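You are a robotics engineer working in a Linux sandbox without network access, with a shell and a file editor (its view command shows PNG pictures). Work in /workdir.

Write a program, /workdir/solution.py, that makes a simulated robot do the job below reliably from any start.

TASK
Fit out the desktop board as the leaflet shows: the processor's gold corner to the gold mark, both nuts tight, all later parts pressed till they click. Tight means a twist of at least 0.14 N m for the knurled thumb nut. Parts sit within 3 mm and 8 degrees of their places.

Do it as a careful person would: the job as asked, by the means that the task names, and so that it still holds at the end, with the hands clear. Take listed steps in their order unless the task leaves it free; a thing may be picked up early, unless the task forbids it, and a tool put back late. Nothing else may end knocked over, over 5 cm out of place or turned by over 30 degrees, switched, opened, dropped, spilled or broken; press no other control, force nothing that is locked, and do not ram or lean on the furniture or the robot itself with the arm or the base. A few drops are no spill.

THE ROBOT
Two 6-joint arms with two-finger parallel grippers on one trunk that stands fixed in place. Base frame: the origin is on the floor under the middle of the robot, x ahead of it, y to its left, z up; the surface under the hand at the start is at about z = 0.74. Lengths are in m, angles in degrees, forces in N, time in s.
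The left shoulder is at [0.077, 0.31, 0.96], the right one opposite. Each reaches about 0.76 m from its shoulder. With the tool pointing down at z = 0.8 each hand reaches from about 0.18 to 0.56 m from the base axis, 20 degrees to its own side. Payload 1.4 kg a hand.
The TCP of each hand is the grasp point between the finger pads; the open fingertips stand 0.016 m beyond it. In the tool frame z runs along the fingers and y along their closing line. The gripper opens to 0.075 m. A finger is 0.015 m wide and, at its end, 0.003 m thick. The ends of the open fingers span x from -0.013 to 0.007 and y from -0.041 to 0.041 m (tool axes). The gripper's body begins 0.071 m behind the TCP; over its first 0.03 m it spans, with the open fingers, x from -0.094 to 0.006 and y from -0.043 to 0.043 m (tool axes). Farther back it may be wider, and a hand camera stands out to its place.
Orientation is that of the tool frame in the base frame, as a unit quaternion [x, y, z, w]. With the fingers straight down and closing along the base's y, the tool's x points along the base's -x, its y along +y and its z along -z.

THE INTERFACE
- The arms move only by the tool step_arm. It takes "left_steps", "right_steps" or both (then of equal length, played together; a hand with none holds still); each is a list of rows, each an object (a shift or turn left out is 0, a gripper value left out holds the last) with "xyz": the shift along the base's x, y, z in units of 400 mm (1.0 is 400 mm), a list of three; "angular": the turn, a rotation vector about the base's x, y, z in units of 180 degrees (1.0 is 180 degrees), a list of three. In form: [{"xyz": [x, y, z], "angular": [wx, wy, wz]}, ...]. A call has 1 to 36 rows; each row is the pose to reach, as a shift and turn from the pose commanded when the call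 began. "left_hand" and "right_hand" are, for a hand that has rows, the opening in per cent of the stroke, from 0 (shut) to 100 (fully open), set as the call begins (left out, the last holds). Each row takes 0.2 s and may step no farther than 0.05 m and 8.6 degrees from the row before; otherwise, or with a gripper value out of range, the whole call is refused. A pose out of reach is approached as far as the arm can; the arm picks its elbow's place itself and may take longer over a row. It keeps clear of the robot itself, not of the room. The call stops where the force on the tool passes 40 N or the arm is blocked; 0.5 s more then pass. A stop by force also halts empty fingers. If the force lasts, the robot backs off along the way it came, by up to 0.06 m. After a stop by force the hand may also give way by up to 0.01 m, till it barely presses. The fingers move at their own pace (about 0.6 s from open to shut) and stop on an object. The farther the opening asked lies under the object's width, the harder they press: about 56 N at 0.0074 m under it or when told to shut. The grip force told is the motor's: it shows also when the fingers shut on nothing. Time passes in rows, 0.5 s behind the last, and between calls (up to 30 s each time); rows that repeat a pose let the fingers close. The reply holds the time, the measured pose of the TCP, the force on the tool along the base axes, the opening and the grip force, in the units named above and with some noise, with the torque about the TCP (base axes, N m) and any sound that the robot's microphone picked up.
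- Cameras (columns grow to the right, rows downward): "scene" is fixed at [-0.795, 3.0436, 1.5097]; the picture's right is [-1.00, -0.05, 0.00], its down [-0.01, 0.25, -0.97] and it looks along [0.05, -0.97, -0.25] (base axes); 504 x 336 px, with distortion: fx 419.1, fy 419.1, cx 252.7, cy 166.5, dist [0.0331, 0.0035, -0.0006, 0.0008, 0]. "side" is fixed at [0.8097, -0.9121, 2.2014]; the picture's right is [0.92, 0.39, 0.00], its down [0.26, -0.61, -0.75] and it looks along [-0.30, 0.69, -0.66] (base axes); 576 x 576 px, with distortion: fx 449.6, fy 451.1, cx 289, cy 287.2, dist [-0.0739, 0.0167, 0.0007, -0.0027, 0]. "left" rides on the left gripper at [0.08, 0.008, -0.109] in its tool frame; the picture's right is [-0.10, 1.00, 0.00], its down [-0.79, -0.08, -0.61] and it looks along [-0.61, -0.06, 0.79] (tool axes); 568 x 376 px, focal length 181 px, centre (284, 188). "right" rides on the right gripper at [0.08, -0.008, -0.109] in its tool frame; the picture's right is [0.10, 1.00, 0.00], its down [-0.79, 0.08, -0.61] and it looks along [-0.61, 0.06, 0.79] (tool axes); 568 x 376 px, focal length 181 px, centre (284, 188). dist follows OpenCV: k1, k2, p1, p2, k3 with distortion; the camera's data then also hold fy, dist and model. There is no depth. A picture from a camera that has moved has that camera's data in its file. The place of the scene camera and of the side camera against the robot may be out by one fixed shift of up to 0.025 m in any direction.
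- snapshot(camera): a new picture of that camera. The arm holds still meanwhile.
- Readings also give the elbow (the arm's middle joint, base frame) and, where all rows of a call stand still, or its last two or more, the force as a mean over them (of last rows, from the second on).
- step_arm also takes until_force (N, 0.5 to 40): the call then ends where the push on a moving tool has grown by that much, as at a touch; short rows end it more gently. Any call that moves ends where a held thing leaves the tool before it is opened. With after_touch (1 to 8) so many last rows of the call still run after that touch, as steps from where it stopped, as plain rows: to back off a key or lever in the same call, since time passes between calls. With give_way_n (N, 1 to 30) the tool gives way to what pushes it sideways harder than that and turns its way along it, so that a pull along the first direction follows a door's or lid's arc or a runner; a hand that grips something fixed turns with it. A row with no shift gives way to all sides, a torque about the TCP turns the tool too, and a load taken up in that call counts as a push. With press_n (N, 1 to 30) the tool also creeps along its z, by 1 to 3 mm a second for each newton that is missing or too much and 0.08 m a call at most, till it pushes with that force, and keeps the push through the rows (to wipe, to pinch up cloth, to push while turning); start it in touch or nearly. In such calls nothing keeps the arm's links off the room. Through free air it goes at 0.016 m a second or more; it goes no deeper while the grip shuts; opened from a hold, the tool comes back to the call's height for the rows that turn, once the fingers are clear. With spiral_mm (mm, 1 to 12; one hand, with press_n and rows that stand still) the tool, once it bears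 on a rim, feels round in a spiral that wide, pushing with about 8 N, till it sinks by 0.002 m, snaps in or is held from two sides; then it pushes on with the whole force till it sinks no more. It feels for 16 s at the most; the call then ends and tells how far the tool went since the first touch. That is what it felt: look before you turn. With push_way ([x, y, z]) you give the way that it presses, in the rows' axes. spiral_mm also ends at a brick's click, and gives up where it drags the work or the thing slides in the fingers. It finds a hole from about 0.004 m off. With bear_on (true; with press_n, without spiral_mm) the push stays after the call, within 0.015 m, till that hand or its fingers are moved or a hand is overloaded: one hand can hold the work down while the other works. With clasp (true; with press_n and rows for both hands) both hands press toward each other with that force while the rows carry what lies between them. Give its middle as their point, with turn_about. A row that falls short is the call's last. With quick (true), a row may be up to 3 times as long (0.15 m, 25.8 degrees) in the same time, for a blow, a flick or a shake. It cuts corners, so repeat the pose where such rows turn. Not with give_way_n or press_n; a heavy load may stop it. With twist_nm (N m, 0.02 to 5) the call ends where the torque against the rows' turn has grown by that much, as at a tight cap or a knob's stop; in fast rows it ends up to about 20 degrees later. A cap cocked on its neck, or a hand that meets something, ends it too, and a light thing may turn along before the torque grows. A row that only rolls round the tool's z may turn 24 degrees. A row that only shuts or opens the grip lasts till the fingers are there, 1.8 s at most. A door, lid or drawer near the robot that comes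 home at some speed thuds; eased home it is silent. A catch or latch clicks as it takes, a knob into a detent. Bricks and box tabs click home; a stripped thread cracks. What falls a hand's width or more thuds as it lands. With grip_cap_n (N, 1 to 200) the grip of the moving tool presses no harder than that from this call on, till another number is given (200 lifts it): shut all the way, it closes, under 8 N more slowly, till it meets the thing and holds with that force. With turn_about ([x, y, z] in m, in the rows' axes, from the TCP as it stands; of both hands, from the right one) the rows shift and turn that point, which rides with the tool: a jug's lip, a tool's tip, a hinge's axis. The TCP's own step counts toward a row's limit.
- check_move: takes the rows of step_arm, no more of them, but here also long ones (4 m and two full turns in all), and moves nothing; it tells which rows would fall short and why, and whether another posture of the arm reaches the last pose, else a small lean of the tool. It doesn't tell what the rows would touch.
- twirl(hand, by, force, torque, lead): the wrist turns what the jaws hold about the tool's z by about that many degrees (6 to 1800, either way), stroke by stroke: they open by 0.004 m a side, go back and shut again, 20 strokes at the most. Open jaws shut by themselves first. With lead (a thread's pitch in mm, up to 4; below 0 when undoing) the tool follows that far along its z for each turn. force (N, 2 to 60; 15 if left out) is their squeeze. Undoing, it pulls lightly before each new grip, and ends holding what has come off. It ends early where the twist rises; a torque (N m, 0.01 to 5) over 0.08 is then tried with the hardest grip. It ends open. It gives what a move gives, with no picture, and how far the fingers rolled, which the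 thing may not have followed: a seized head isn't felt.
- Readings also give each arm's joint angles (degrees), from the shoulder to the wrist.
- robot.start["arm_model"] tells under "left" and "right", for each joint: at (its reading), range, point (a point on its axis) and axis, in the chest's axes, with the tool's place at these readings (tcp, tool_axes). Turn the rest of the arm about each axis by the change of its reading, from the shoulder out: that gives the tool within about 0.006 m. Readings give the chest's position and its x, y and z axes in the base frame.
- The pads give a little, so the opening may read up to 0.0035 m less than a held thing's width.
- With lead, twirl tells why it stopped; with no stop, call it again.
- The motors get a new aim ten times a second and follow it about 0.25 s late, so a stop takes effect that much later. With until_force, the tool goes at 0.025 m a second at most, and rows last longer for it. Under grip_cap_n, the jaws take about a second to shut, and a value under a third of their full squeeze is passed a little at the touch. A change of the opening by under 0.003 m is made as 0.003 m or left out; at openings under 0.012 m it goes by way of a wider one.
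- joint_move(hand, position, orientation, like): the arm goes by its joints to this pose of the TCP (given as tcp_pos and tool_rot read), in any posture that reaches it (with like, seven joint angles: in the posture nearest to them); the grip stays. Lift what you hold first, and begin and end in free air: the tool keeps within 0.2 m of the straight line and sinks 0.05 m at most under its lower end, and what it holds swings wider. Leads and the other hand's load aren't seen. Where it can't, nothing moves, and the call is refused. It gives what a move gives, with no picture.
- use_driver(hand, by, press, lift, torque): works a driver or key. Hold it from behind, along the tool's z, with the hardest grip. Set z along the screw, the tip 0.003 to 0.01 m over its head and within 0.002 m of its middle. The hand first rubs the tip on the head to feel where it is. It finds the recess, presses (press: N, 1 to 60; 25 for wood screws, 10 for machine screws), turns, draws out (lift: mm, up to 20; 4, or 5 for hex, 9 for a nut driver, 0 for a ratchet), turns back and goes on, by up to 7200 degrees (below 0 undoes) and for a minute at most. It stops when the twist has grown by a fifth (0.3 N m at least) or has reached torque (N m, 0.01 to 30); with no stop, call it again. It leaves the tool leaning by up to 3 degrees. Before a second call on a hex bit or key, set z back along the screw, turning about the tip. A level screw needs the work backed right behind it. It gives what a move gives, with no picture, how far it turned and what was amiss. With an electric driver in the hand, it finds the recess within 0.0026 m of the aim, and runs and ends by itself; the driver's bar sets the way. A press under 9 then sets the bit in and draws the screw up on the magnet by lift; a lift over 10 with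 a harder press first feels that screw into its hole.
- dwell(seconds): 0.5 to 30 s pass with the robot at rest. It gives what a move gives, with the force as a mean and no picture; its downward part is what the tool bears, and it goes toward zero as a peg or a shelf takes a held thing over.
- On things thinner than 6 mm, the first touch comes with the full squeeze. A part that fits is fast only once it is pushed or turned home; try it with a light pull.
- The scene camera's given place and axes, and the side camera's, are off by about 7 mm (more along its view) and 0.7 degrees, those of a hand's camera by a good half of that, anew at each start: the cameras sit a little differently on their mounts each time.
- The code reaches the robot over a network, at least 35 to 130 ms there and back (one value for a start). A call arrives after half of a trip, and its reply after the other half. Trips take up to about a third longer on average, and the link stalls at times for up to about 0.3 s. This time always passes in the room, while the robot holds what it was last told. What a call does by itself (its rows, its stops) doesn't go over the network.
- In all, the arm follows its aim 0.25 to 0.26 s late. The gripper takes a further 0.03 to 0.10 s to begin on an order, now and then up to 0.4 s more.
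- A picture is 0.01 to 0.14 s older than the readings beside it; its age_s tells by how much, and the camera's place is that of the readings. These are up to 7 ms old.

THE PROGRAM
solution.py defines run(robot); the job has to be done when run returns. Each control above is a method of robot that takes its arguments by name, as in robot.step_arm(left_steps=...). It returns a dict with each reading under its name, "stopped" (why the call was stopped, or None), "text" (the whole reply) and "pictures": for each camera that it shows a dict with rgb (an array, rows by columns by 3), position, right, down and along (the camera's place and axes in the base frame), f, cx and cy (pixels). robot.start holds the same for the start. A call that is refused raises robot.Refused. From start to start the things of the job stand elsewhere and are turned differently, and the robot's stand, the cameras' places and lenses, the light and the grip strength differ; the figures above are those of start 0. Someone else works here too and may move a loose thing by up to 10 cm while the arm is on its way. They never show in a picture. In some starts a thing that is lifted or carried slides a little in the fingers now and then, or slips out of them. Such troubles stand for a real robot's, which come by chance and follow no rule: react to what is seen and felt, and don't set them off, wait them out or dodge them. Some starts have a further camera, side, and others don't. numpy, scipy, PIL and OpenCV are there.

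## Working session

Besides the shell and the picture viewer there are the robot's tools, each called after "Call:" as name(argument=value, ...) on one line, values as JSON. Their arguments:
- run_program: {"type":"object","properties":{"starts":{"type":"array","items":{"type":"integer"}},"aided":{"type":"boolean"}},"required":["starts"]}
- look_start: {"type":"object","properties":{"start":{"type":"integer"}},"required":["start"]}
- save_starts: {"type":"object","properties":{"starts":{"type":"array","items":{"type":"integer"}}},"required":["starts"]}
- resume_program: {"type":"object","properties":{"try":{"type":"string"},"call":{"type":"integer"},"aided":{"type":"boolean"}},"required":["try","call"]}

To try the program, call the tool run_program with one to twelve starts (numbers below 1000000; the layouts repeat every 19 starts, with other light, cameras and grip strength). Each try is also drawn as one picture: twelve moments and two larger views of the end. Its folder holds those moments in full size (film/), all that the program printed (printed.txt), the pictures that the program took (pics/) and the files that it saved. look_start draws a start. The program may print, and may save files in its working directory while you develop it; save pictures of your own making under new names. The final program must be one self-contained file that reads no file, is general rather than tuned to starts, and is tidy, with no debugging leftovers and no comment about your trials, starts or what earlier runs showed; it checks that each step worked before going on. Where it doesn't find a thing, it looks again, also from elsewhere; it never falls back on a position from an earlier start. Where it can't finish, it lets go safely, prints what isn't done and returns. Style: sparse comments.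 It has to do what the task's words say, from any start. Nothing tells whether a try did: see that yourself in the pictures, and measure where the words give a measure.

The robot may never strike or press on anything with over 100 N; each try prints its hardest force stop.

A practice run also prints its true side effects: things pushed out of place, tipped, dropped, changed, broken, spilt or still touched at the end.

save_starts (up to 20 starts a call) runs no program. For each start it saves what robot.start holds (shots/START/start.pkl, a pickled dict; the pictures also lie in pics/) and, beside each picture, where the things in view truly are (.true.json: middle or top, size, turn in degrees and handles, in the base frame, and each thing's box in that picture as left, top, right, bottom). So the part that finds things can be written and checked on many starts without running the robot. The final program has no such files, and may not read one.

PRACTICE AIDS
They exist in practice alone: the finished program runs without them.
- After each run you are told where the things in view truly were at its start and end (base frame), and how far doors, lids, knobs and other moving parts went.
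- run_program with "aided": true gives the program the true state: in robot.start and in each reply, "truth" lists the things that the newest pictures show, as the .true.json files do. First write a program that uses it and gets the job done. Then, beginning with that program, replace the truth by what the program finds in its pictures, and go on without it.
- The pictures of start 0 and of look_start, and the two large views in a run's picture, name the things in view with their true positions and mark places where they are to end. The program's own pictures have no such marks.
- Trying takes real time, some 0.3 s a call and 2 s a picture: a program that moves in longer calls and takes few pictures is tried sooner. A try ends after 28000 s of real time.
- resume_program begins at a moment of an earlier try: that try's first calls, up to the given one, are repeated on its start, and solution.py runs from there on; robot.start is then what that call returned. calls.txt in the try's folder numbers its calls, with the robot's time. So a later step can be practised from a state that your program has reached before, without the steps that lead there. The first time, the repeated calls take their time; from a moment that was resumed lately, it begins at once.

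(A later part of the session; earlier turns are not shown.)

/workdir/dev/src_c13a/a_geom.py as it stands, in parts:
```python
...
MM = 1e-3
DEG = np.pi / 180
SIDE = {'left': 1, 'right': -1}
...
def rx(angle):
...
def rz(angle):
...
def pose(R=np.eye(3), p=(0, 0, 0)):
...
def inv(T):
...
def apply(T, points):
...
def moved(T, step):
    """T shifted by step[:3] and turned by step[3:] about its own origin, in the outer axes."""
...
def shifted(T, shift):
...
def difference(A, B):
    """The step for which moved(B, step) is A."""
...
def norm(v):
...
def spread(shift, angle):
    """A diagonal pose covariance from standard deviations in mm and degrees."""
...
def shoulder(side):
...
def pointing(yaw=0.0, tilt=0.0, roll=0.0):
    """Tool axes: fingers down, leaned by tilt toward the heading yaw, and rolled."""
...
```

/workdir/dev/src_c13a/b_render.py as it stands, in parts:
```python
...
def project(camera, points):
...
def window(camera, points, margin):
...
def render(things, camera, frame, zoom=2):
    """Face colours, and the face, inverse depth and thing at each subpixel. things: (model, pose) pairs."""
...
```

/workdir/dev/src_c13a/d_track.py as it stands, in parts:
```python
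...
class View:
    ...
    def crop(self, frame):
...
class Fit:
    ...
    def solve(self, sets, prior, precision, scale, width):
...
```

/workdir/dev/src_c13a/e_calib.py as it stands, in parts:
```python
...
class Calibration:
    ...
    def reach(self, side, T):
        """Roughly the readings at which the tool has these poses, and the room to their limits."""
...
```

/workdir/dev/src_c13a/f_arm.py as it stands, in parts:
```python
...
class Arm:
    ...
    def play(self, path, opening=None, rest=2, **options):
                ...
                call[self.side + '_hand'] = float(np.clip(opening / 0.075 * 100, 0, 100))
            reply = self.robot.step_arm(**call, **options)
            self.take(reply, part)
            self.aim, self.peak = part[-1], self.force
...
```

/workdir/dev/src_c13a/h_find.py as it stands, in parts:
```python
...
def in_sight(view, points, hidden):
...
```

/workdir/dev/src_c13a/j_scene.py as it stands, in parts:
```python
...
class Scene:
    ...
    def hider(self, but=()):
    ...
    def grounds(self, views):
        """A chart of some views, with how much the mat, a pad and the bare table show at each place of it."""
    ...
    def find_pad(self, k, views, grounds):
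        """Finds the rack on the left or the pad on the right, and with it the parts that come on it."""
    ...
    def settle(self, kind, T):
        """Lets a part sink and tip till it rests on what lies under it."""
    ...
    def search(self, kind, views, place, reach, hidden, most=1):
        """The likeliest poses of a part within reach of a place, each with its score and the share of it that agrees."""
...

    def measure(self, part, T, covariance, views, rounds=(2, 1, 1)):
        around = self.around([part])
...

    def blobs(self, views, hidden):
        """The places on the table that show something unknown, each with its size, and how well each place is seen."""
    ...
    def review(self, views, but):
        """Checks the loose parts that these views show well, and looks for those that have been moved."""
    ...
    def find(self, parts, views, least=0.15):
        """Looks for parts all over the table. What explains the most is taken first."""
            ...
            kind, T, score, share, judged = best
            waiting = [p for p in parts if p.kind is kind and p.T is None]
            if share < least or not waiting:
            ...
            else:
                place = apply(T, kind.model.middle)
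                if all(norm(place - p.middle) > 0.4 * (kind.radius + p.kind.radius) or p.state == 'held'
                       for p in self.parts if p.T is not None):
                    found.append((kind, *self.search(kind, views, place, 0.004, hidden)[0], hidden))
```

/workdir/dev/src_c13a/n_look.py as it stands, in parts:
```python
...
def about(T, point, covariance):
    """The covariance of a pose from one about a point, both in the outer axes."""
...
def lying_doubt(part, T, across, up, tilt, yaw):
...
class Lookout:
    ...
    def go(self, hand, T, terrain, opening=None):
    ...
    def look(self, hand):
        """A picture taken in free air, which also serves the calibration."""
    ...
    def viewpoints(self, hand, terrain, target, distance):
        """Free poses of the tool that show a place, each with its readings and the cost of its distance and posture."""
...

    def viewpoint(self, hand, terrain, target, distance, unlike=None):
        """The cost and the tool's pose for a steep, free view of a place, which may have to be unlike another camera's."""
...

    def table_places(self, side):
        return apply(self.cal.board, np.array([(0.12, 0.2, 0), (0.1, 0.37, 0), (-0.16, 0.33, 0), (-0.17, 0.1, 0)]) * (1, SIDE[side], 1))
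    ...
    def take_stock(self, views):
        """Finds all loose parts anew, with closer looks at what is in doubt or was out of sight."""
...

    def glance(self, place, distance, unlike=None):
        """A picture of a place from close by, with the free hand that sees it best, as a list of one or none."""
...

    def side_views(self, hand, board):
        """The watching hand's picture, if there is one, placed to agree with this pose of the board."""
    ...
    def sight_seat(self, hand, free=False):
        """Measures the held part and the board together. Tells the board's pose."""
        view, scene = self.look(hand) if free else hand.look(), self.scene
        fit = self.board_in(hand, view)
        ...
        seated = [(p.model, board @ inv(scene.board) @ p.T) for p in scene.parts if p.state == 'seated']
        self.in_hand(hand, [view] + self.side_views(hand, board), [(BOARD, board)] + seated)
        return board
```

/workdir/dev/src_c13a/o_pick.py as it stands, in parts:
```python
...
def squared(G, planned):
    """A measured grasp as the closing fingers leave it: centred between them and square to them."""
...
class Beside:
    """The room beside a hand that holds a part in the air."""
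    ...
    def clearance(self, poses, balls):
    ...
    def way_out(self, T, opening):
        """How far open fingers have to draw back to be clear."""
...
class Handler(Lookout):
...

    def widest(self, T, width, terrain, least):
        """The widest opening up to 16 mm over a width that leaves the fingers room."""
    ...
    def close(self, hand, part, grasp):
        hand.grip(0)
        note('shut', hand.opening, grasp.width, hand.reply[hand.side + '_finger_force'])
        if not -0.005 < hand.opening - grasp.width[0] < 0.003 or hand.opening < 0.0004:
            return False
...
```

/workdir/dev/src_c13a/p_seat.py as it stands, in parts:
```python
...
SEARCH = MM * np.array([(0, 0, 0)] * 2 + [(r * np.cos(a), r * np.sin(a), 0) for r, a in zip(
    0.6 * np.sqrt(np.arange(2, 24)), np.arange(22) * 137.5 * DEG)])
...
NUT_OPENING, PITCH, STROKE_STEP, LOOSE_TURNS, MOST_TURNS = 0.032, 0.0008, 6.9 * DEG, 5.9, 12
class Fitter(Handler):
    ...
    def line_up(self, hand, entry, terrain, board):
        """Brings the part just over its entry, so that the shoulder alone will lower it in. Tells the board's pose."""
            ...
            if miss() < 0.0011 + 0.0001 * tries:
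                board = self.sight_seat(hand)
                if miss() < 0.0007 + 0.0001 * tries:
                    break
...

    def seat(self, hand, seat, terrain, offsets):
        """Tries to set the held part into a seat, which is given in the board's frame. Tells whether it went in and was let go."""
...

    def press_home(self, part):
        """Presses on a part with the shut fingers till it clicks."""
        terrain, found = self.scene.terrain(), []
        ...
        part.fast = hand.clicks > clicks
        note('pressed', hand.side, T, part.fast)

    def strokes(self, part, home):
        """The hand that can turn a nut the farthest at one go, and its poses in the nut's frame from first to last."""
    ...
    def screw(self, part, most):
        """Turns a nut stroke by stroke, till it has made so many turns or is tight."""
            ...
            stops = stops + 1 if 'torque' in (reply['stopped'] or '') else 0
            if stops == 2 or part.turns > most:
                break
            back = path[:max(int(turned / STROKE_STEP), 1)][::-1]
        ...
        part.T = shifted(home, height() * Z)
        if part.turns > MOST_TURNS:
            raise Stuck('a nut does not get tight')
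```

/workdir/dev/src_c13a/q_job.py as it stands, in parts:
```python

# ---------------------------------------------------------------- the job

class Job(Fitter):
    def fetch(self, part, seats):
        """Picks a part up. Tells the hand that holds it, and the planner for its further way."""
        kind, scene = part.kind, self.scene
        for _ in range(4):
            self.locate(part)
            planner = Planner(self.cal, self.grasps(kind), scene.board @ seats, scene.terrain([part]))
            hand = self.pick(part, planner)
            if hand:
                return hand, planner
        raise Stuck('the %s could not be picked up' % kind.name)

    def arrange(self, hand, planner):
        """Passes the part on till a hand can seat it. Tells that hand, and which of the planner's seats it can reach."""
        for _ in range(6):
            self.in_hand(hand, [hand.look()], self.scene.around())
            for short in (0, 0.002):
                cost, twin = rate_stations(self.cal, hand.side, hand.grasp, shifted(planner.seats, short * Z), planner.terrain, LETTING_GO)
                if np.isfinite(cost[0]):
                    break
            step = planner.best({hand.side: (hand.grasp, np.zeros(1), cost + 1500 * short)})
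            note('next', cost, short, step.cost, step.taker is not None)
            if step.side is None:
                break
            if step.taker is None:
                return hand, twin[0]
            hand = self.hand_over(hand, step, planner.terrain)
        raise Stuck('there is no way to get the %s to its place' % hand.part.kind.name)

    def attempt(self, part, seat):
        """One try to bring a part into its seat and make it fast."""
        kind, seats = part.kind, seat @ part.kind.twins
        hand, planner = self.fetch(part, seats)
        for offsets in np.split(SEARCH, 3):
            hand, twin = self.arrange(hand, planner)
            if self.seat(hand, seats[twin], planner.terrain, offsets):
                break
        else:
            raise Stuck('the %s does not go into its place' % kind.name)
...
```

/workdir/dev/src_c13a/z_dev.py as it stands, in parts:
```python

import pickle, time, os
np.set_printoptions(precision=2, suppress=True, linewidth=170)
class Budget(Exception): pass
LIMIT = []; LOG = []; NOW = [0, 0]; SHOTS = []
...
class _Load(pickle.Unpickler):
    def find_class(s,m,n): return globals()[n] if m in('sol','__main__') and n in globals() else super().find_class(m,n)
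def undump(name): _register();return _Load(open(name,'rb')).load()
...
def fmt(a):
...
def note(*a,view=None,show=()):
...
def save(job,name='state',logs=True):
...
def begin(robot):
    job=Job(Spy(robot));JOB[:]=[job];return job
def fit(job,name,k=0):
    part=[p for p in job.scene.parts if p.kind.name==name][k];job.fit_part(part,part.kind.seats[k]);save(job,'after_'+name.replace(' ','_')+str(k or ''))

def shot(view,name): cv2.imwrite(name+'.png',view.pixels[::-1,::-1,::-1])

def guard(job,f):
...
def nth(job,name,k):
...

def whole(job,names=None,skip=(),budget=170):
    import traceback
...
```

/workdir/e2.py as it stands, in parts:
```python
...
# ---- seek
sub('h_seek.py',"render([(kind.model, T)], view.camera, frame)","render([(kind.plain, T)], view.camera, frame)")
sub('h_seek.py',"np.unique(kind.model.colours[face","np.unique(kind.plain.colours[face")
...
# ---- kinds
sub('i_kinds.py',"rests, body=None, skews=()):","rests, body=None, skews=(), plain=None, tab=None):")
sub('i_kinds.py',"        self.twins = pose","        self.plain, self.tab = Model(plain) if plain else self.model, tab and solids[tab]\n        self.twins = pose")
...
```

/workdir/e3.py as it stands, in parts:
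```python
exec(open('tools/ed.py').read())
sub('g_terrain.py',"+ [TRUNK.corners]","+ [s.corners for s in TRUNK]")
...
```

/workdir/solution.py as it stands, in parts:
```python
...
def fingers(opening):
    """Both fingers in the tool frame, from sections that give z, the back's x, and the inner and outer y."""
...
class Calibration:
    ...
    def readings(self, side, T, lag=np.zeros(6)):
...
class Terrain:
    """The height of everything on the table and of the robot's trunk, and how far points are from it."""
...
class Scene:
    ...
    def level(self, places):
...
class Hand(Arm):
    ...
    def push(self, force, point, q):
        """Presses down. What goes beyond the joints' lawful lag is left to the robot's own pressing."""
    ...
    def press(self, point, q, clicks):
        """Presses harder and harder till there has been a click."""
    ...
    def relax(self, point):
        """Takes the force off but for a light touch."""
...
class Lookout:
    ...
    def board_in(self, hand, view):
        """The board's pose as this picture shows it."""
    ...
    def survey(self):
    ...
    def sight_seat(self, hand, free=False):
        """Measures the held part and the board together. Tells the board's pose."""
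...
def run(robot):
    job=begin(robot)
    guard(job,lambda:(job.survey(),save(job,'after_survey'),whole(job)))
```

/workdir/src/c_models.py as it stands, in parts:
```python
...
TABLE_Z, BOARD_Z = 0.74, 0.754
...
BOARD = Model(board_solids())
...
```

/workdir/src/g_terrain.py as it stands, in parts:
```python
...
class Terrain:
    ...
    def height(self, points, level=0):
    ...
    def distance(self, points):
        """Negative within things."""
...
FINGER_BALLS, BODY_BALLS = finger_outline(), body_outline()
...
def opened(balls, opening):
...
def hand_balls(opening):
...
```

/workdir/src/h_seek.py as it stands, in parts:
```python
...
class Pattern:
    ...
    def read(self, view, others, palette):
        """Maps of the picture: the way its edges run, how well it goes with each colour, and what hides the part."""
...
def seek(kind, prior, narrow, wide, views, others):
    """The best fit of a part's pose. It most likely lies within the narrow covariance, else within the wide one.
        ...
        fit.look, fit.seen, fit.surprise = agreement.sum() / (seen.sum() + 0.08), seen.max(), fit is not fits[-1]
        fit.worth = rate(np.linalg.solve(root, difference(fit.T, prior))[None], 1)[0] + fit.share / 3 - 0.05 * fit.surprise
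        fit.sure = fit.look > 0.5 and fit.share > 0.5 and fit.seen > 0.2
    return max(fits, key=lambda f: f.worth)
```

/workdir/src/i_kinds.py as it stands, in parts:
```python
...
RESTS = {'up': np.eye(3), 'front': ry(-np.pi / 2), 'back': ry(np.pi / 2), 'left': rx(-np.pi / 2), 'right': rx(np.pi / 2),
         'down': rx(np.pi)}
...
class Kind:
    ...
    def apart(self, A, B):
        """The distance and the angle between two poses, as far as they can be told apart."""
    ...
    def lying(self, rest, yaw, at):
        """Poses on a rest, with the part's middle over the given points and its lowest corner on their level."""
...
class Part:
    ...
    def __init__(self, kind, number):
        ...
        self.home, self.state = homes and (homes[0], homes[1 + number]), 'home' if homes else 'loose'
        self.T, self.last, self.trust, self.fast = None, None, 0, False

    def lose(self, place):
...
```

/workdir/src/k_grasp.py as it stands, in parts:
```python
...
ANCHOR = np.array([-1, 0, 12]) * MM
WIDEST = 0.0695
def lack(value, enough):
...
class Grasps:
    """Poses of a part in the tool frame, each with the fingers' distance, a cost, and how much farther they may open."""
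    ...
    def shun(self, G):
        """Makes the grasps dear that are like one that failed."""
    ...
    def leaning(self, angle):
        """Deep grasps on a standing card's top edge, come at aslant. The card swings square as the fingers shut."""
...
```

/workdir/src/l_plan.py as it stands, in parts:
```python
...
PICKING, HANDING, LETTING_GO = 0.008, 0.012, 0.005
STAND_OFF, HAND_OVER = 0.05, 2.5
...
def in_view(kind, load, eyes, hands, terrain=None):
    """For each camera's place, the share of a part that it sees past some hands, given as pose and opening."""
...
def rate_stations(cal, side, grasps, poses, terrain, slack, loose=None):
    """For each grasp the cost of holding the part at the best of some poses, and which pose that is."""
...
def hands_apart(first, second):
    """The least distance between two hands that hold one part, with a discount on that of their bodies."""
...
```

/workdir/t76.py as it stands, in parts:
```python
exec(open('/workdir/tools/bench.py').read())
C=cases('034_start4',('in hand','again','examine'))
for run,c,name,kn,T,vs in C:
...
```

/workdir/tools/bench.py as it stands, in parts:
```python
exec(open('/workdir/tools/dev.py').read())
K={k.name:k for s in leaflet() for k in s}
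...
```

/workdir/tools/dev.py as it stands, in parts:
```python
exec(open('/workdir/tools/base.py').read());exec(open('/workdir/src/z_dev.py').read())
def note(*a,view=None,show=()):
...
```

```bash
cd /workdir; cat > e4.py <<'E'
exec(open('tools/ed.py').read())
sub('h_seek.py',"- 0.05 * fit.surprise","- 0.09 * fit.surprise")
sub('h_seek.py',"fit.sure = fit.look > 0.5 and fit.share > 0.5 and fit.seen > 0.2","fit.sure = fit.look > 0.33 and fit.look + fit.share / 2 > 0.72 + 0.1 * fit.surprise and fit.seen > 0.15")
open('src/h_seek.py','a').write('''

def dot_up(kind, T, views, others):
    """The buzzer's pose, turned end for end if the pictures show its dot on the other end. Other parts stay as they are."""
    vote, model = 0, kind.model
    rings = np.array([r * rz(a * 30 * DEG)[0] for r in (0, 0.001, 0.002, 0.0042) for a in range(12)])
    for view, end in itertools.product(views * (kind.name == 'buzzer'), (1, -1)):
        points = apply(T, rings + model.middle + end * (model.high[2] - model.middle[2]) * Z)
        back, frame = view.camera[:3, 3] - points[0], window(view.camera, points, 2)
        facing = end * T[:3, 2] @ back / norm(back)
        if facing > 0.4 and in_sight(view, points, view.blocked).all():
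            u, v = np.round(project(view.camera, points) - frame[:2]).astype(int).T
            if render(others(view), view.camera, frame, 1)[2][v, u].max() < 1 / apply(inv(view.camera), points)[:, 2].min():
                grey = view.crop(frame).mean(2)[v, u]
                vote += end * facing * np.clip(np.log(grey[:36].max() / np.median(grey[36:]) / 1.45), -0.2, 0.3)
                note('dot', end, facing, grey[:36].max(), np.median(grey[36:]))
    return T @ pose(rx(np.pi), 2 * model.middle) if vote < -0.04 else T
''')
# ---- looking
between('n_look.py',"    def viewpoint(self","    def table_places",'''    def viewpoint(self, hand, terrain, target, distance, unlike=(), along=Z):
        """The cost and the tool's pose for a steep, free view of a place, unlike some others and fairly along an axis."""
        T, _, cost, sight = self.viewpoints(hand, terrain, target, distance)
        ray = target - sight[:, None] * np.linspace(0.03, distance, 25)[:, None]
        cost = cost + 4 * (1 + sight[:, 2]) + 3 * (terrain.distance(ray).min(1) < 0.003) + 6 * lack(abs(sight @ along), 0.75)
        for view in unlike:
            cost += 3 * lack(norm(target - sight * distance - view.camera[:3, 3]), distance)
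        return (cost.min(), T[cost.argmin()]) if len(cost) else (np.inf, None)

    def crossing_view(self, holder, tool, terrain, unlike=()):
        """The other tool's pose for a view of the held part that adds the most to the holder's own, if there is one."""
        hand, kind, load = holder.other, holder.part.kind, tool @ holder.grasp.G[0]
        target, mount = apply(load, kind.model.middle * (1, 1, 0.7)), self.cal.mount(holder.other.side)
        T, q, cost, sight = self.viewpoints(hand, terrain, target, 0.13 + 0.5 * kind.radius)
        own = target - (tool @ self.cal.mount(holder.side))[:3, 3]
        cost = cost / 2 - np.log(1.01 - (sight @ own / norm(own)) ** 2) + 2 * lack(-sight[:, 2], 0.5)
        for other in unlike:
            cost += 4 * lack(norm((T @ mount)[:, :3, 3] - (other @ mount)[:3, 3]), 0.12)
        ok = np.argsort(cost)
        ok = ok[hand.room(q[ok], terrain, 0.075, 0.028) > hand.ROOM][:600] if len(ok) else ok
        seen = in_view(kind, load, (T[ok] @ mount)[:, :3, 3], [(tool, holder.opening)], terrain)
        return T[ok[np.argmin(cost[ok] - 2 * np.log(seen + 0.01))]] if len(ok) else None

''')
between('n_look.py',"    def glance(self","    def side_views",'''    def glance(self, place, distance, *wishes):
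        """A picture of a place from close by, with the free hand that sees it best, as a list of one or none."""
        terrain = self.scene.terrain()
        (_, T), hand = min(((self.viewpoint(hand, terrain, place, distance, *wishes), hand) for hand in self.hands.values()
                            if hand.part is None), key=lambda o: o[0][0] + norm(place - shoulder(o[1].side)))
        if T is None:
            return []
        self.go(hand, T, terrain, 0.075)
        return [self.look(hand)]

    def close_up(self, part, unlike):
        along = part.T[:3, 2] if part.kind.name == 'buzzer' else Z
        return self.glance(part.middle, 0.125 + 0.7 * part.kind.radius, unlike, along)

    def examine(self, part, views):
        """Sets the part's pose from close pictures. Tells whether it is there."""
        scene, kind, around = self.scene, part.kind, self.scene.around([part])
        others, guesses = lambda view: view.hand + around, [(part.T, 1)]
        doubts = {'home': ((3, 0.7, 0.5, 2), (7, 1, 2, 4)), 'astray': ((2, 2, 3, 3), (6, 4, 12, 12)),
                  'loose': ((3, 0.7, 1.5, 6), (5, 1, 4, 12))}[part.state]
        if part.state == 'loose':
            found = scene.search(kind, views, part.middle, 0.006 + 0.15 * kind.radius, scene.hider([part]), 4)
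            guesses = [(scene.settle(kind, T), share) for T, _, share in found if share > max(0.12, found[0][2] - 0.25)]
        fits = [(seek(kind, T, *[lying_doubt(part, T, *doubt) for doubt in doubts], views, others), share) for T, share in guesses]
        fits.sort(key=lambda f: -f[0].worth - 0.5 * f[1])
        note('examine', kind.name, [(f.look, f.share, share) for f, share in fits], fits and fits[0][0].T, view=views[-1], show=[(part.model, f.T) for f, _ in fits])
        if not fits or not fits[0][0].sure or fits[0][0].look + fits[0][1] / 2 < 0.65:
            return False
        part.T = dot_up(kind, fits[0][0].T, views, others)
        return True

    def locate(self, part):
        """Sets the part's pose from close by. Where it isn't found, the search goes wider and wider."""
        scene, views, wider = self.scene, [], 0
        for tries in range(12):
            if part.T is not None:
                close = self.close_up(part, ())
                scene.review(close, part)
                if close and self.examine(part, close):
                    return
                again = self.close_up(part, close)
                if again and self.examine(part, again):
                    return
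                views += close + again
                if part.state == 'home' and tries == 0:
                    pad = scene.pads[part.home[0]][1]
                    views += [view for x in (-0.08, 0.08) for view in self.glance(apply(pad, x * X), 0.24)]
                    scene.find_pad(part.home[0], views, scene.grounds(views))
                    note('pad', difference(scene.pads[part.home[0]][1], pad))
                else:
                    part.decoys += [part.middle] * (part.state == 'loose')
                    part.lose(part.middle if wider == 0 else part.last)
            elif wider == 0 and part.last is not None:
                wider, views = 1, views + self.glance(part.last, 0.26)
            elif wider == 1:
                wider = 2
                for shift in 0.08 * np.array([X, Y, -X, -Y]):
                    views += self.glance(part.last + shift, 0.2)
            else:
                if wider > 3:
                    part.decoys = []
                if wider > 5:
                    break
                self.take_stock([view for side in SIDE for place in self.table_places(side) for view in self.glance(place, 0.22)])
                views, wider = [], wider + 2
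            if part.T is None and views:
                scene.find([p for p in scene.parts if p.T is None], views)
                note('refind', part.T)
        raise Stuck('the %s was not found' % part.kind.name)

    def in_hand(self, hand, views, around):
        """Measures how the hand holds its part. The first view is its own."""
        kind, tool, n = hand.part.kind, views[0].tool, len(views)
        axes, T, others = np.kron(np.eye(2), tool[:3, :3]), tool @ hand.prior, lambda view: view.hand + around
        doubts = [about(T, apply(tool, ANCHOR), axes @ spread(np.array(shift), np.array(angle)) @ axes.T) for shift, angle in (
            ((1.2 * n, 0.4, n), (0.5 * n, 1.5, 0.5 * n)), ((4, 0.6, 4), (3, 7, 3)))]
        fit = seek(kind, T, *doubts, views, others)
        for view in views: note('in hand', '%.2f/%.2f/%.1f' % (fit.look, fit.share, fit.seen) + '!' * fit.surprise, difference(inv(tool) @ fit.T, hand.prior), view=view, show=[(hand.part.model, fit.T)])
        if fit.surprise and not fit.sure:
            hand.grasp.G[0] = hand.prior
            return fit
        righted = dot_up(kind, fit.T, views, others)
        hand.grasp.G[0] = inv(tool) @ righted
        if fit.surprise or righted is not fit.T:
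            hand.prior = hand.grasp.G[0].copy()
        return fit

    def watch(self, holder, tool, terrain, unlike=()):
        """Sets the free hand where its camera shows the held part from another side."""
        hand, T = holder.other, self.crossing_view(holder, tool, terrain, unlike)
        note('watch', T)
        self.watching = T is not None
        if self.watching:
            hand.travel(T, terrain, 0.075)

''')
sub('n_look.py',"Tells the board's pose.\"\"\"\n        view, scene","Tells the board's pose and the part's fit.\"\"\"\n        view, scene")
sub('n_look.py',"""        self.in_hand(hand, [view] + self.side_views(hand, board), [(BOARD, board)] + seated)
        return board""","""        return board, self.in_hand(hand, [view] + self.side_views(hand, board), [(BOARD, board)] + seated)""")
sub('i_kinds.py',"self.T, self.last, self.trust, self.fast = None, None, 0, False","self.T, self.last, self.trust, self.fast = None, None, 0, False\n        self.seat, self.turns, self.decoys = kind.seats[number], 0, []")
sub('j_scene.py',"waiting = [p for p in parts if p.kind is kind and p.T is None]","place = apply(T, kind.model.middle)\n            waiting = [p for p in parts if p.kind is kind and p.T is None and all(norm(place - d) > 0.012 for d in p.decoys)]")
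sub('j_scene.py',"""            else:
                place = apply(T, kind.model.middle)
                if all(norm(place - p.middle) > 0.4 * (kind.radius + p.kind.radius) or p.state == 'held'
                       for p in self.parts if p.T is not None):
                    found.append((kind, *self.search(kind, views, place, 0.004, hidden)[0], hidden))""","""            elif all(norm(place - p.middle) > 0.4 * (kind.radius + p.kind.radius) or p.state == 'held'
                     for p in self.parts if p.T is not None):
                found.append((kind, *self.search(kind, views, place, 0.004, hidden)[0], hidden))""")
between('j_scene.py',"    def measure(self","    def blobs(","")
# ---- taking hold
between('o_pick.py',"    def widest(self",None,'''    def planner(self, part):
        kind, scene = part.kind, self.scene
        return Planner(self.cal, kind, self.grasps(kind), scene.board @ part.seat @ kind.twins, scene.terrain([part]))

    def widest(self, T, grasp, terrain, least):
        """The widest opening for a grasp that leaves the fingers room."""
        slacks = np.linspace(min(least, grasp.play[0]), grasp.play[0], 6)
        room = terrain.clearance(shifted(T, 0.004 * Z), opened(FINGER_BALLS, grasp.width[0] + slacks))
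        return min(grasp.width[0] + slacks[np.argmax(np.minimum(np.minimum(room, 0.006), slacks / 2) + 0.01 * slacks)], 0.075)

    def approach(self, hand, part, grasp, room, way, depth, doubts, around, safe=lambda: True):
        """Brings the open fingers round a part from depth away. Tells whether they got there."""
        prior, short = part.T, 0
        weights = np.array([1, min(0.005 / max(hand.opening - grasp.width[0], 0.001), 1), 1])
        for tries in range(6):
            view = self.look(hand)
            fit = seek(part.kind, prior, *doubts, [view], lambda v: v.hand + around)
            note('again', '%.2f/%.2f/%.1f' % (fit.look, fit.share, fit.seen) + '!' * fit.surprise, difference(fit.T, prior), view=view, show=[(part.model, fit.T)])
            part.T = fit.T if fit.sure else part.T
            if not fit.sure or part.kind.apart(fit.T, prior)[0] > 0.012 or not safe():
                return False
            T = part.T @ inv(grasp.G[0])
            hand.run_in(T, room, way, depth)
            miss = apply(inv(T) @ hand.tool, ANCHOR) - ANCHOR
            note('arrive', miss)
            if norm(miss * weights) < 0.0015 + 0.0003 * tries:
                return True
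            short += (T[:3, :3] @ miss) @ way < -0.003
            hand.glide(shifted(T, -way * (depth + 0.008)), 0.012)
            if short > 2:
                break
        return False

    def close(self, hand, part, grasp, T, over=0.0008):
        """Shuts the fingers on the part at the pose T. Tells whether they hold it at its width."""
        held = hand.shut()
        note('shut', hand.opening, grasp.width, hand.reply[hand.side + '_finger_force'])
        if not held or not -0.003 - over < hand.opening - grasp.width[0] < over:
            return False
        hand.part, part.state = part, 'held'
        hand.prior = squared(inv(hand.tool) @ T, grasp.G[0])
        hand.grasp = Grasps(hand.prior[None].copy(), grasp.width, grasp.cost, grasp.play)
        return True

    def lift(self, hand, part, entry, grasp, around, over=0.0008):
        """Comes down on a part as entry says, and lifts it in a grasp. Tells the hand if it then holds the part."""
        kind, terrain, T = part.kind, self.scene.terrain(), part.T @ inv(entry.G[0])
        opening, depth = self.widest(T, entry, around, PICKING), np.arange(0.008, 0.07, 0.004)
        depth = depth[np.argmax(terrain.clearance(shifted(T, np.outer(depth, Z)), hand_balls(opening + 0.004)) - 0.007 > -depth / 15)]
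        depth = max(depth, apply(part.T, kind.hull)[:, 2].max() - apply(T, FINGER_BALLS[:, :3])[:, 2].min() + 0.003)
        note('pick', kind.name, hand.side, T, entry.width[0], opening, depth)
        self.go(hand, shifted(T, (depth + 0.012) * Z), terrain, opening)
        doubts = [lying_doubt(part, part.T, *doubt) for doubt in ((2, 0.8, 0.7, 1.5), (6, 1, 2, 8))]
        if not self.approach(hand, part, entry, terrain, -Z, depth, doubts, self.scene.around([part])):
            return None
        held = self.close(hand, part, grasp, part.T @ inv(entry.G[0]) @ grasp.G[0], over)
        if not held:
            hand.grip(opening)
        hand.glide(shifted(hand.tool, (depth + 0.012) * Z))
        return hand if held else None

    def pick(self, part, planner):
        """Takes the part from where it lies. Tells the hand that holds it, if one does."""
        grasps, kind, loose = planner.grasps, part.kind, self.scene.loose(part)
        poses = part.T @ kind.twins[:1 if kind.turns else None]
        standing = kind.name == 'video card' and part.state == 'home'
        ways = [grasps] + [grasps.leaning(angle * DEG) for angle in (12, 20, 28) if standing]
        rate = lambda side, choice: rate_stations(self.cal, side, choice, poses, planner.terrain, PICKING, loose)
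        rated = {side: np.array([rate(side, way)[0] + way.cost for way in ways]) for side in SIDE}
        step = planner.best({side: (grasps, rated[side].min(0), planner.ends[side] - grasps.cost) for side in SIDE})
        note('plan', step.cost, step.taker is not None)
        if step.side is None:
            return self.move_aside(part, planner.terrain)
        k = np.argmin(abs(grasps.G - step.grasp.G).sum((1, 2)))
        way = ways[rated[step.side][:, k].argmin()]
        part.T = poses[rate(step.side, way[[k]])[1][0]]
        hand = self.lift(self.hands[step.side], part, way[[k]], step.grasp, planner.terrain, 0.0008 if way is grasps else 0.006)
        if hand is None:
            grasps.shun(step.grasp.G[0])
        return hand

    def move_aside(self, part, terrain):
        """Takes a part that lies awkwardly in whatever way it can be had, and lays it down within easy reach."""
        found, middle, corners = [], part.middle, np.vstack([apply(part.T, solid.corners) for solid in part.kind.body])
        yaw, tilt, roll, rise = [g.ravel() for g in np.meshgrid(
            np.arange(-30, 31, 5) * DEG, np.arange(0, 59, 2) * DEG, np.arange(-90, 91, 15) * DEG, np.arange(0, 9, 1.5) * MM)]
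        for hand in self.hands.values():
            R = pointing(np.arctan2(*(middle - shoulder(hand.side))[1::-1]) + yaw, tilt, roll)
            width = np.ptp(R[:, :, 1] @ corners.T, axis=1)
            G = inv(pose(R, middle + np.outer(rise - 0.001, Z) - R @ ANCHOR)) @ part.T
            holds = Grasps(G, width, 300 * rise + 60 * width + 6 * abs(R[:, 2, 1]), np.minimum(0.075 - width, 0.016))[width < WIDEST]
            cost = rate_stations(self.cal, hand.side, holds, part.T[None], terrain, PICKING)[0] + holds.cost if len(holds) else []
            found += [(cost[k], hand, holds[[k]]) for k in varied(np.array(cost), 10)[:1]]
        if not found:
            raise Stuck('the %s lies out of reach' % part.kind.name)
        _, hand, hold = min(found, key=lambda f: f[0])
        if self.lift(hand, part, hold, hold, terrain, 0.012):
            self.lay_down(hand)

    def hand_over(self, giver, step, terrain):
        """Passes the part to the other hand. Tells whether that has taken it."""
        taker, part, scene = giver.other, giver.part, self.scene
        self.go(giver, step.meeting, terrain)
        unknown = self.in_hand(giver, [giver.look()], scene.around()).covariance * 2
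        part.T, width = giver.load, step.taker.width[0]
        T, expected = part.T @ inv(step.taker.G[0]), part.T
        opening, room = width + min(HANDING, step.taker.play[0]), Beside(terrain, giver)
        depth = room.way_out(T, opening)
        note('hand over', giver.side, giver.tool, T, width, depth, hands_apart(giver.grasp, step.taker))
        doubt = unknown + about(part.T, part.middle, spread(1.8, 1.2))

        def safe():
            slip = unknown @ np.linalg.solve(doubt, difference(part.T, expected))
            giver.grasp.G[0] = giver.prior = inv(giver.tool) @ moved(expected, slip)
            return hands_apart(giver.grasp, step.taker)[0] > 0.0008

        if not safe():
            return False
        taker.travel(T @ pose(p=-max(STAND_OFF, depth + 0.015) * Z), terrain, opening)
        taken = (self.approach(taker, part, step.taker, room, T[:3, 2], depth, (doubt, 6 * doubt), scene.around(), safe)
                 and self.close(taker, part, step.taker, part.T, 0.0015))
        keeper, leaver = (taker, giver) if taken else (giver, taker)
        leaver.part = None
        leaver.grip(giver.grasp.width[0] + min(HANDING, giver.grasp.play[0]) if taken else opening)
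        depth = Beside(terrain, keeper).way_out(leaver.tool, leaver.opening)
        leaver.glide(leaver.tool @ pose(p=-max(STAND_OFF, depth + 0.015) * Z))
        leaver.park(terrain)
        return taken

    def release(self, hand, T, terrain, state):
        part, hand.part, hand.droop = hand.part, None, np.zeros(6)
        hand.grip(self.widest(hand.tool, hand.grasp, terrain, LETTING_GO))
        part.T, part.state = T, state
        depth = apply(T, part.kind.hull)[:, 2].max() - apply(hand.tool, FINGER_BALLS[:, :3])[:, 2].min()
        hand.glide(shifted(hand.tool, (depth + 0.02) * Z))

    def lay_down(self, hand):
        """Puts the held part on a free place of the mat or the rack: on a rest if it can, else as low as the fingers allow."""
        scene, kind, terrain = self.scene, hand.part.kind, self.scene.terrain()
        spots = apply(scene.board, np.array(list(itertools.product(*[np.arange(*b, 0.025) for b in scene.mat.T], [0]))))
        spots[:, 2] = terrain.height(spots)
        spots = spots[(terrain.height(spots, -3) < np.minimum(spots[:, 2], TABLE_Z + 0.006) + 0.001) & (spots[:, 0] > 0.33)]
        spots = spots[np.argsort(norm(spots - shoulder(hand.side) * (1, 0.7, 1) - 0.38 * X))[:60]]
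        yaws = np.arange(12)[:, None] * 30 * DEG
        usual, others = [np.vstack([kind.lying(rest, yaws, spots).reshape(-1, 4, 4) for rest in rests]) for rests in (kind.rests, RESTS)]
        upright = np.vstack([pose(pointing(yaw, 15 * DEG), spots) for yaw in yaws[:, 0]]) @ hand.grasp.G[0]
        outline = np.vstack([kind.hull, apply(inv(hand.grasp.G[0]), opened(FINGER_BALLS, hand.opening)[:, :3])])
        upright[:, 2, 3] += np.tile(spots[:, 2], 12) - apply(upright[0], outline)[:, 2].min() + upright[0, 2, 3] - upright[:, 2, 3]
        for poses in (usual, others, upright):
            outline = apply(poses, kind.hull[::3])
            poses = poses[terrain.height(outline, 4).max(1) < outline[..., 2].min(1) + 0.002]
            if len(poses):
                cost, at = rate_stations(self.cal, hand.side, hand.grasp, shifted(poses, 0.002 * Z), terrain, LETTING_GO)
                if np.isfinite(cost[0]):
                    T = poses[at[0]]
                    self.go(hand, shifted(T, 0.006 * Z) @ inv(hand.grasp.G[0]), terrain)
                    hand.sink(hand.load[2, 3] - T[2, 3], T[:3, 3])
                    note('lay down', T, hand.load)
                    return self.release(hand, T, terrain, 'loose')
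        raise Stuck('there is no place to lay the %s down' % kind.name)
''')
E
python3 e4.py; grep -n "def in_sight" -A6 src/h_find.py; grep -n "def window" -A8 src/b_render.py
```

```text
158:def in_sight(view, points, hidden):
159-    u, v = np.moveaxis(np.round(project(view.camera, points)).astype(int), -1, 0)
160-    inside = (u > 1) & (u < WIDTH - 2) & (v > 1) & (v < HEIGHT - 2) & ((points - view.camera[:3, 3]) @ view.camera[:3, 2] > 0.01)
161-    return inside & (hidden[np.where(inside, v, 0), np.where(inside, u, 0)] == 0)
162-
163-
164-class Chart:
78:def window(camera, points, margin):
79-    pixels = project(camera, points)
80-    low = np.clip(pixels.min(0) - margin, 0, (WIDTH, HEIGHT)).astype(int)
81-    high = np.clip(pixels.max(0) + margin + 1, 0, (WIDTH, HEIGHT)).astype(int)
82-    return (*low, *high)
83-
84-
85-def shade(normals):
86-    return 0.66 + 0.34 * normals[:, 2:]
```

```bash
cd /workdir; cat > e5.py <<'E'
exec(open('tools/ed.py').read())
between('o_pick.py',"        upright[:, 2, 3] +=","        for poses in (usual","        upright[:, 2, 3] = np.tile(spots[:, 2], 12) - (outline @ upright[0, 2, :3]).min()\n")
sub('p_seat.py',"board = self.sight_seat(hand)\n                if miss()","board = self.sight_seat(hand)[0]\n                if miss()")
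between('p_seat.py',"    def seat(self","    def press_home",'''    def seating(self, hand, seats, terrain):
        """The cost of bringing the held part home in its present grasp, if need be but for a last press, and the best seat."""
        for short in (0, 0.002):
            cost, twin = rate_stations(self.cal, hand.side, hand.grasp, shifted(seats, short * Z), terrain, LETTING_GO)
            if np.isfinite(cost[0]):
                break
        return cost + 1500 * short, twin[0]

    def present(self, hand, entry, terrain):
        """Holds the part over its entry, where both cameras make it out. Tells the board's pose."""
        self.go(hand, shifted(self.scene.board @ entry, 0.02 * Z) @ inv(hand.grasp.G[0]), terrain)
        tried = []
        for _ in range(3):
            self.watch(hand, shifted(hand.tool, -0.018 * Z), terrain, tried)
            board, fit = self.sight_seat(hand, True)
            if fit.sure or not self.watching:
                break
            tried.append(hand.other.tool)
        if fit.look < 0.3:
            raise Stuck('the %s cannot be made out in the fingers' % hand.part.kind.name)
        return board

    def seat(self, hand, seat, terrain, offsets):
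        """Tries to set the held part into a seat, which is given in the board's frame. Tells whether it went in and was let go."""
        part, kind = hand.part, hand.part.kind
        entry, stop, first = shifted(seat, kind.entry * Z), shifted(seat, kind.stop * Z), hand.grasp.G[0].copy()
        board = self.present(hand, entry, terrain)
        for offset in offsets:
            distance, angle = kind.apart(hand.grasp.G[0], first)
            if angle > 10 * DEG or (distance > 0.003 or angle > 4 * DEG) and np.isinf(self.seating(hand, (board @ seat)[None], terrain)[0]):
                break
            board = self.line_up(hand, shifted(entry, offset), terrain, board)
            point, clicks = apply(board, seat[:3, 3]), hand.clicks
            home = self.cal.readings(hand.side, board @ shifted(stop, offset) @ inv(hand.grasp.G[0]))
            hand.push(5, point, hand.sink(hand.load[2, 3] - point[2] - kind.entry + 0.001, point))
            hand.push(10, point, home)
            inside = hand.clicks > clicks
            if not inside:
                felt = hand.load[2, 3] - point[2] + 0.0023
                seen = self.sight_seat(hand)[0]
                miss = difference(hand.load, seen @ seat)
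                note('peck', offset, felt, miss, hand.force)
                inside = (felt + 2 * miss[2]) / 3 < (kind.entry + kind.stop) / 2 + 0.0005 and norm(miss[:2]) < 0.0025
            if inside and kind.clicks:
                hand.press(point, home, clicks)
            hand.relax(point)
            if inside and kind.clicks and hand.clicks == clicks:
                seen = self.sight_seat(hand)[0]
                miss = difference(hand.load, seen @ seat)
                inside = miss[2] < kind.entry - 0.0007 and norm(miss[:2]) < 0.002
                note('no click', miss, inside)
            if inside or hand.clicks > clicks:
                self.release(hand, self.scene.board @ stop, terrain, 'seated')
                part.fast, part.turns = hand.clicks > clicks, 0
                return True
            hand.glide(shifted(hand.tool, (point[2] + kind.entry + 0.01 - hand.load[2, 3]) * Z))
        hand.glide(shifted(hand.tool, 0.02 * Z))
        return False

    def sits(self, part, view):
        """Looks whether a part that was let go sits in its seat, or so that a press can bring it home."""
        scene, kind, views = self.scene, part.kind, [view]
        high, askew = (kind.entry, 8 * DEG) if kind.clicks else (min(kind.entry / 2, 0.003), 3.5 * DEG)
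        while True:
            view, hand = views[-1], self.hands[views[-1].side]
            fit = self.board_in(hand, view)
            board = fit.T if fit.share > 0.5 else scene.board
            shift = board @ inv(scene.board)
            T, around = shift @ part.T, [(model, shift @ T) for model, T in scene.around([part])]
            doubts, both = [lying_doubt(part, T, *doubt) for doubt in ((0.7, 1.5, 2, 2), (4, 3, 8, 8))], [view] + self.side_views(hand, board)
            fit = seek(kind, T, *doubts, both, lambda v: v.hand + around)
            miss = fit.T[:3, 3] - T[:3, 3]
            for view in both: note('sits', '%.2f/%.2f/%.1f' % (fit.look, fit.share, fit.seen) + '!' * fit.surprise, difference(fit.T, T), view=view, show=[(part.model, fit.T)])
            if fit.sure and norm(miss[:2]) < 0.002 and miss[2] < high and kind.apart(fit.T, T)[1] < askew:
                return True
            more = self.close_up(part, views) if len(views) < 3 else []
            if not more:
                break
            views += more
        part.T, part.state = inv(shift) @ fit.T if fit.sure else part.T, 'astray'
        return False

''')
sub('p_seat.py',"        note('pressed', hand.side, T, part.fast)\n","        note('pressed', hand.side, T, part.fast)\n        return hand\n")
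sub('p_seat.py','"""Presses on a part with the shut fingers till it clicks."""','"""Presses on a part with the shut fingers till it clicks. Tells the hand that did."""')
sub('p_seat.py',"""            hand.grip(0)
            start = hand.tool
""","""            if not hand.shut() or hand.opening < 0.012:
                part.state = 'astray'
                break
            start = hand.tool
""")
sub('p_seat.py',"            if stops == 2 or part.turns > most:\n","            part.fast = stops >= (2 if part.turns > LOOSE_TURNS - 0.3 else 4)\n            if part.fast or part.turns > most:\n")
sub('p_seat.py',"""        if part.turns > MOST_TURNS:
            raise Stuck('a nut does not get tight')
""","""        if part.turns > MOST_TURNS:
            part.state = 'astray'
""")
open('src/q_job.py','w').write('''

# ---------------------------------------------------------------- the job

class Job(Fitter):
    def fetch(self, part):
        """Picks a part up. Tells the hand that holds it."""
        for _ in range(5):
            self.locate(part)
            hand = self.pick(part, self.planner(part))
            if hand:
                return hand
        part.decoys.append(part.middle)
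        part.lose(part.middle)
        raise Stuck('the %s could not be picked up' % part.kind.name)

    def arrange(self, hand):
        """Passes the part on till a hand can seat it. Tells that hand, the seat that it can reach, and the terrain."""
        part, misses = hand.part, 0
        planner = self.planner(part)
        for _ in range(6):
            self.in_hand(hand, [hand.look()], self.scene.around())
            cost, twin = self.seating(hand, planner.seats, planner.terrain)
            step = planner.best({hand.side: (hand.grasp, np.zeros(1), cost)})
            note('next', cost, step.cost, step.taker is not None)
            if step.side is None or misses > 2:
                break
            if step.taker is None:
                return hand, part.seat @ part.kind.twins[twin], planner.terrain
            if self.hand_over(hand, step, planner.terrain):
                hand = hand.other
            else:
                planner.grasps.shun(step.taker.G[0])
                planner, misses = self.planner(part), misses + 1
        raise Stuck('there is no way to get the %s to its place' % part.kind.name)

    def insert(self, part):
        """Brings a part into its seat and lets go of it."""
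        hand = self.fetch(part)
        for offsets in np.split(SEARCH, 3):
            hand, seat, terrain = self.arrange(hand)
            if self.seat(hand, seat, terrain, offsets):
                if not part.fast and self.sits(part, hand.look()):
                    part.fast = not part.kind.clicks and not part.kind.stop
                return
        self.grasps(part.kind).shun(hand.grasp.G[0])
        raise Stuck('the %s does not go into its place' % part.kind.name)

    def waits(self, part):
        """Whether a nut is run down and has to wait for the other one, so that the cooler stays level."""
        fellows = [p for p in self.scene.parts if p.kind is part.kind and p.state != 'seated']
        return part.state == 'seated' and part.turns > LOOSE_TURNS and bool(fellows)

    def fasten(self, part):
        if part.kind.stop:
            alone = any(p.kind is part.kind and p.state != 'seated' for p in self.scene.parts)
            return self.screw(part, LOOSE_TURNS if alone else MOST_TURNS)
        for _ in range(2):
            hand = self.press_home(part)
            if part.fast or not self.sits(part, hand.look()):
                return
        part.state = 'astray'

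    def free_hands(self):
        for hand in self.hands.values():
            try:
                if hand.part is not None:
                    self.lay_down(hand)
            except Slipped:
                self.mislay(hand)

    def mislay(self, hand):
        """Gives up a part that has left the fingers."""
        part, place = hand.part, apply(hand.load, hand.part.model.middle)
        note('SLIP', part.kind.name, hand.load)
        hand.part = None
        part.lose(np.r_[place[:2], TABLE_Z + 0.01])
        hand.glide(shifted(hand.tool, 0.02 * Z))

    def fit_part(self, part):
        """Some tries to bring a part into its seat and make it fast."""
        for _ in range(3):
            if part.fast or self.waits(part):
                return
            try:
                if part.state != 'seated':
                    self.insert(part)
                if part.state == 'seated' and not part.fast:
                    self.fasten(part)
            except Slipped as slip:
                self.mislay(slip.hand)
            except Exception as trouble:
                note('STUCK', trouble if isinstance(trouble, Stuck) else traceback.format_exc()[-700:])
                print('Trouble with the %s: %s' % (part.kind.name, trouble))
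                self.free_hands()

    def work(self):
        self.survey()
        for step in self.steps:
            parts = [part for part in self.scene.parts if part.kind in step]
            for part in parts * 3:
                self.fit_part(part)
            if not all(part.fast for part in parts):
                raise Stuck('a step of the leaflet could not be finished')

    def withdraw(self):
        """Lets go of everything and takes the hands out of the way."""
        for hand in self.hands.values():
            try:
                self.free_hands()
                hand.park(self.scene.terrain() if self.scene else Terrain([], 0.83))
            except Exception as trouble:
                print('The %s hand stays where it is: %s' % (hand.side, trouble))


def run(robot):
    job = Job(robot)
    try:
        job.work()
    except Exception as trouble:
        print('Stopped:', trouble)
    job.withdraw()
    undone = [part.kind.name for part in job.scene.parts if not part.fast] if job.scene else ['everything']
    print('Not done: ' + ', '.join(undone) if undone else 'The board is fitted out.')
''')
sub('z_dev.py',"import pickle, time, os","import pickle, time, os, traceback")
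sub('z_dev.py',"class Budget(Exception)","class Budget(BaseException)")
between('z_dev.py',"def fit(job,name","def shot(","")
between('z_dev.py',"def whole(",None,'''def whole(job,names=None,skip=(),budget=230):
    res=[]
    for step in job.steps:
        parts=[p for p in job.scene.parts if p.kind in step]
        for part in parts+parts[:1]*bool(step[0].stop):
            kind=part.kind;k=[p for p in parts if p.kind is kind].index(part)
            if names and not any(kind.name.startswith(n) for n in names) and part.state!='seated':
                job.scene.walls.append((kind.model,job.scene.board@part.seat));continue
            if part.fast or kind.name in skip: continue
            note('=====',kind.name,k);t=NOW[0];LIMIT[:]=[t+budget+(160 if kind.stop else 0)]
            try: job.fit_part(part)
            except (Exception,Budget) as e: note('EXC',traceback.format_exc()[-600:] if not isinstance(e,(Stuck,Budget)) else repr(e))
            LIMIT.clear();ok=part.fast or job.waits(part);res.append('%s:%d'%(kind.name[:4] if ok else kind.name[:4].upper(),NOW[0]-t))
            if not ok:
                note('FAILED',kind.name)
                for h in job.hands.values():
                    if h.part is not None:
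                        try: h.glide(shifted(h.tool,.02*Z));job.lay_down(h)
                        except Exception as e:
                            note('DROPPED',repr(e))
                            if h.part is not None: h.part.lose(None);h.part=None
                            h.grip(.075)
                if kind.name=='cooler': skip=skip+('thumb nut','fan')
                if kind.name=='thumb nut': skip=skip+('thumb nut',)
            save(job,'after_'+kind.name.replace(' ','_')+str(k or ''),False)
    job.withdraw();note('RESULT',' '.join(res));print(' '.join(res));save(job)
''')
sub('f_arm.py',"""            reply = self.robot.step_arm(**call, **options)
""","""            reply = self.robot.step_arm(**call, **options)
""")
E
python3 e5.py; cat > x11.py <<'E'
def run(robot):
    job=begin(robot)
    guard(job,lambda:(job.survey(),save(job,'after_survey'),whole(job,('video','network'))))
E
./mk.sh x11.py; python3 -m pyflakes solution.py 2>/dev/null | head; cat > t85.py <<'E'
exec(open('/workdir/tools/dev.py').read())
import time
def fresh(run,name='after_survey'):
    job=job_of(run,name)
    for p in job.scene.parts:
        k=[q for q in job.scene.parts if q.kind is p.kind].index(p);p.seat,p.turns,p.decoys=p.kind.seats[k],0,[]
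    return job
if __name__=='__main__':
  job=fresh('034_start4');part=nth(job,'video card',0)
  for p in job.scene.parts:
    if p is not part: p.T=job.scene.board@p.seat;p.state='seated'
  class Done(Exception): pass
  def lift(hand,part,entry,grasp,*a):
    print(hand.side,fmt(part.T@inv(entry.G[0])),entry.width,grasp.width);raise Done
  job.lift=lift;B=job.scene.board.copy();T0=part.T.copy()
  for dx,dy in ((0,0),(.05,0),(.05,.055),(.05,-.1),(.1,0)):
    job.scene.board=shifted(B,np.array([dx,dy,0]));part.T=shifted(T0,np.array([dx,dy,0]))
    for p in job.scene.parts:
        if p is not part: p.T=job.scene.board@p.seat
    job.scene.walls=[];t=time.time();pl=job.planner(part);k=pl.ends['right'].argmin()
    print(dx,dy,{s:e.min().round(1) for s,e in pl.ends.items()},pl.grasps.width[k],fmt(pl.seats[0]@inv(pl.grasps.G[k])))
    try: job.pick(part,pl)
    except (Done,Stuck) as e: print(repr(e),round(time.time()-t))
E
python3 t85.py
```

```text
0 0 {'left': np.float64(3.0), 'right': np.float64(1.5)} 0.0012000054 at[ 604 -140  823] z[ 0.5   0.   -0.87] y[-0.  1.  0.]
plan 8.05 True
left at[600 274 811] z[ 0.18 -0.5  -0.85] y[-0.98  0.   -0.21] [0.02] [0.02]
Done() 7
0.05 0 {'left': np.float64(inf), 'right': np.float64(1.6)} 0.0012000054 at[ 652 -140  802] z[ 0.64  0.   -0.77] y[-0.  1.  0.]
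plan 8.32 True
left at[648 274 811] z[ 0.4  -0.5  -0.76] y[-0.88  0.   -0.47] [0.03] [0.02]
Done() 0
0.05 0.055 {'left': np.float64(inf), 'right': np.float64(1.6)} 0.0012000054 at[652 -85 801] z[ 0.71  0.   -0.71] y[-0.  1.  0.]
plan 8.62 True
left at[649 373 810] z[ 0.42 -0.42 -0.8 ] y[ 0.88 -0.    0.47] [0.03] [0.02]
Done() 1
0.05 -0.1 {'left': np.float64(inf), 'right': np.float64(1.6)} 0.0012000054 at[ 652 -240  802] z[ 0.64  0.   -0.77] y[-0.  1.  0.]
plan 8.32 True
left at[648 174 811] z[ 0.4  -0.5  -0.76] y[-0.88  0.   -0.47] [0.03] [0.02]
Done() 1
0.1 0 {'left': np.float64(inf), 'right': np.float64(1.8)} 0.0012000054 at[ 702 -140  820] z[ 0.82  0.   -0.57] y[-0.  1.  0.]
plan 10.22 True
left at[699 318 810] z[ 0.42 -0.42 -0.8 ] y[ 0.88 -0.    0.47] [0.03] [0.02]
Done() 0
```

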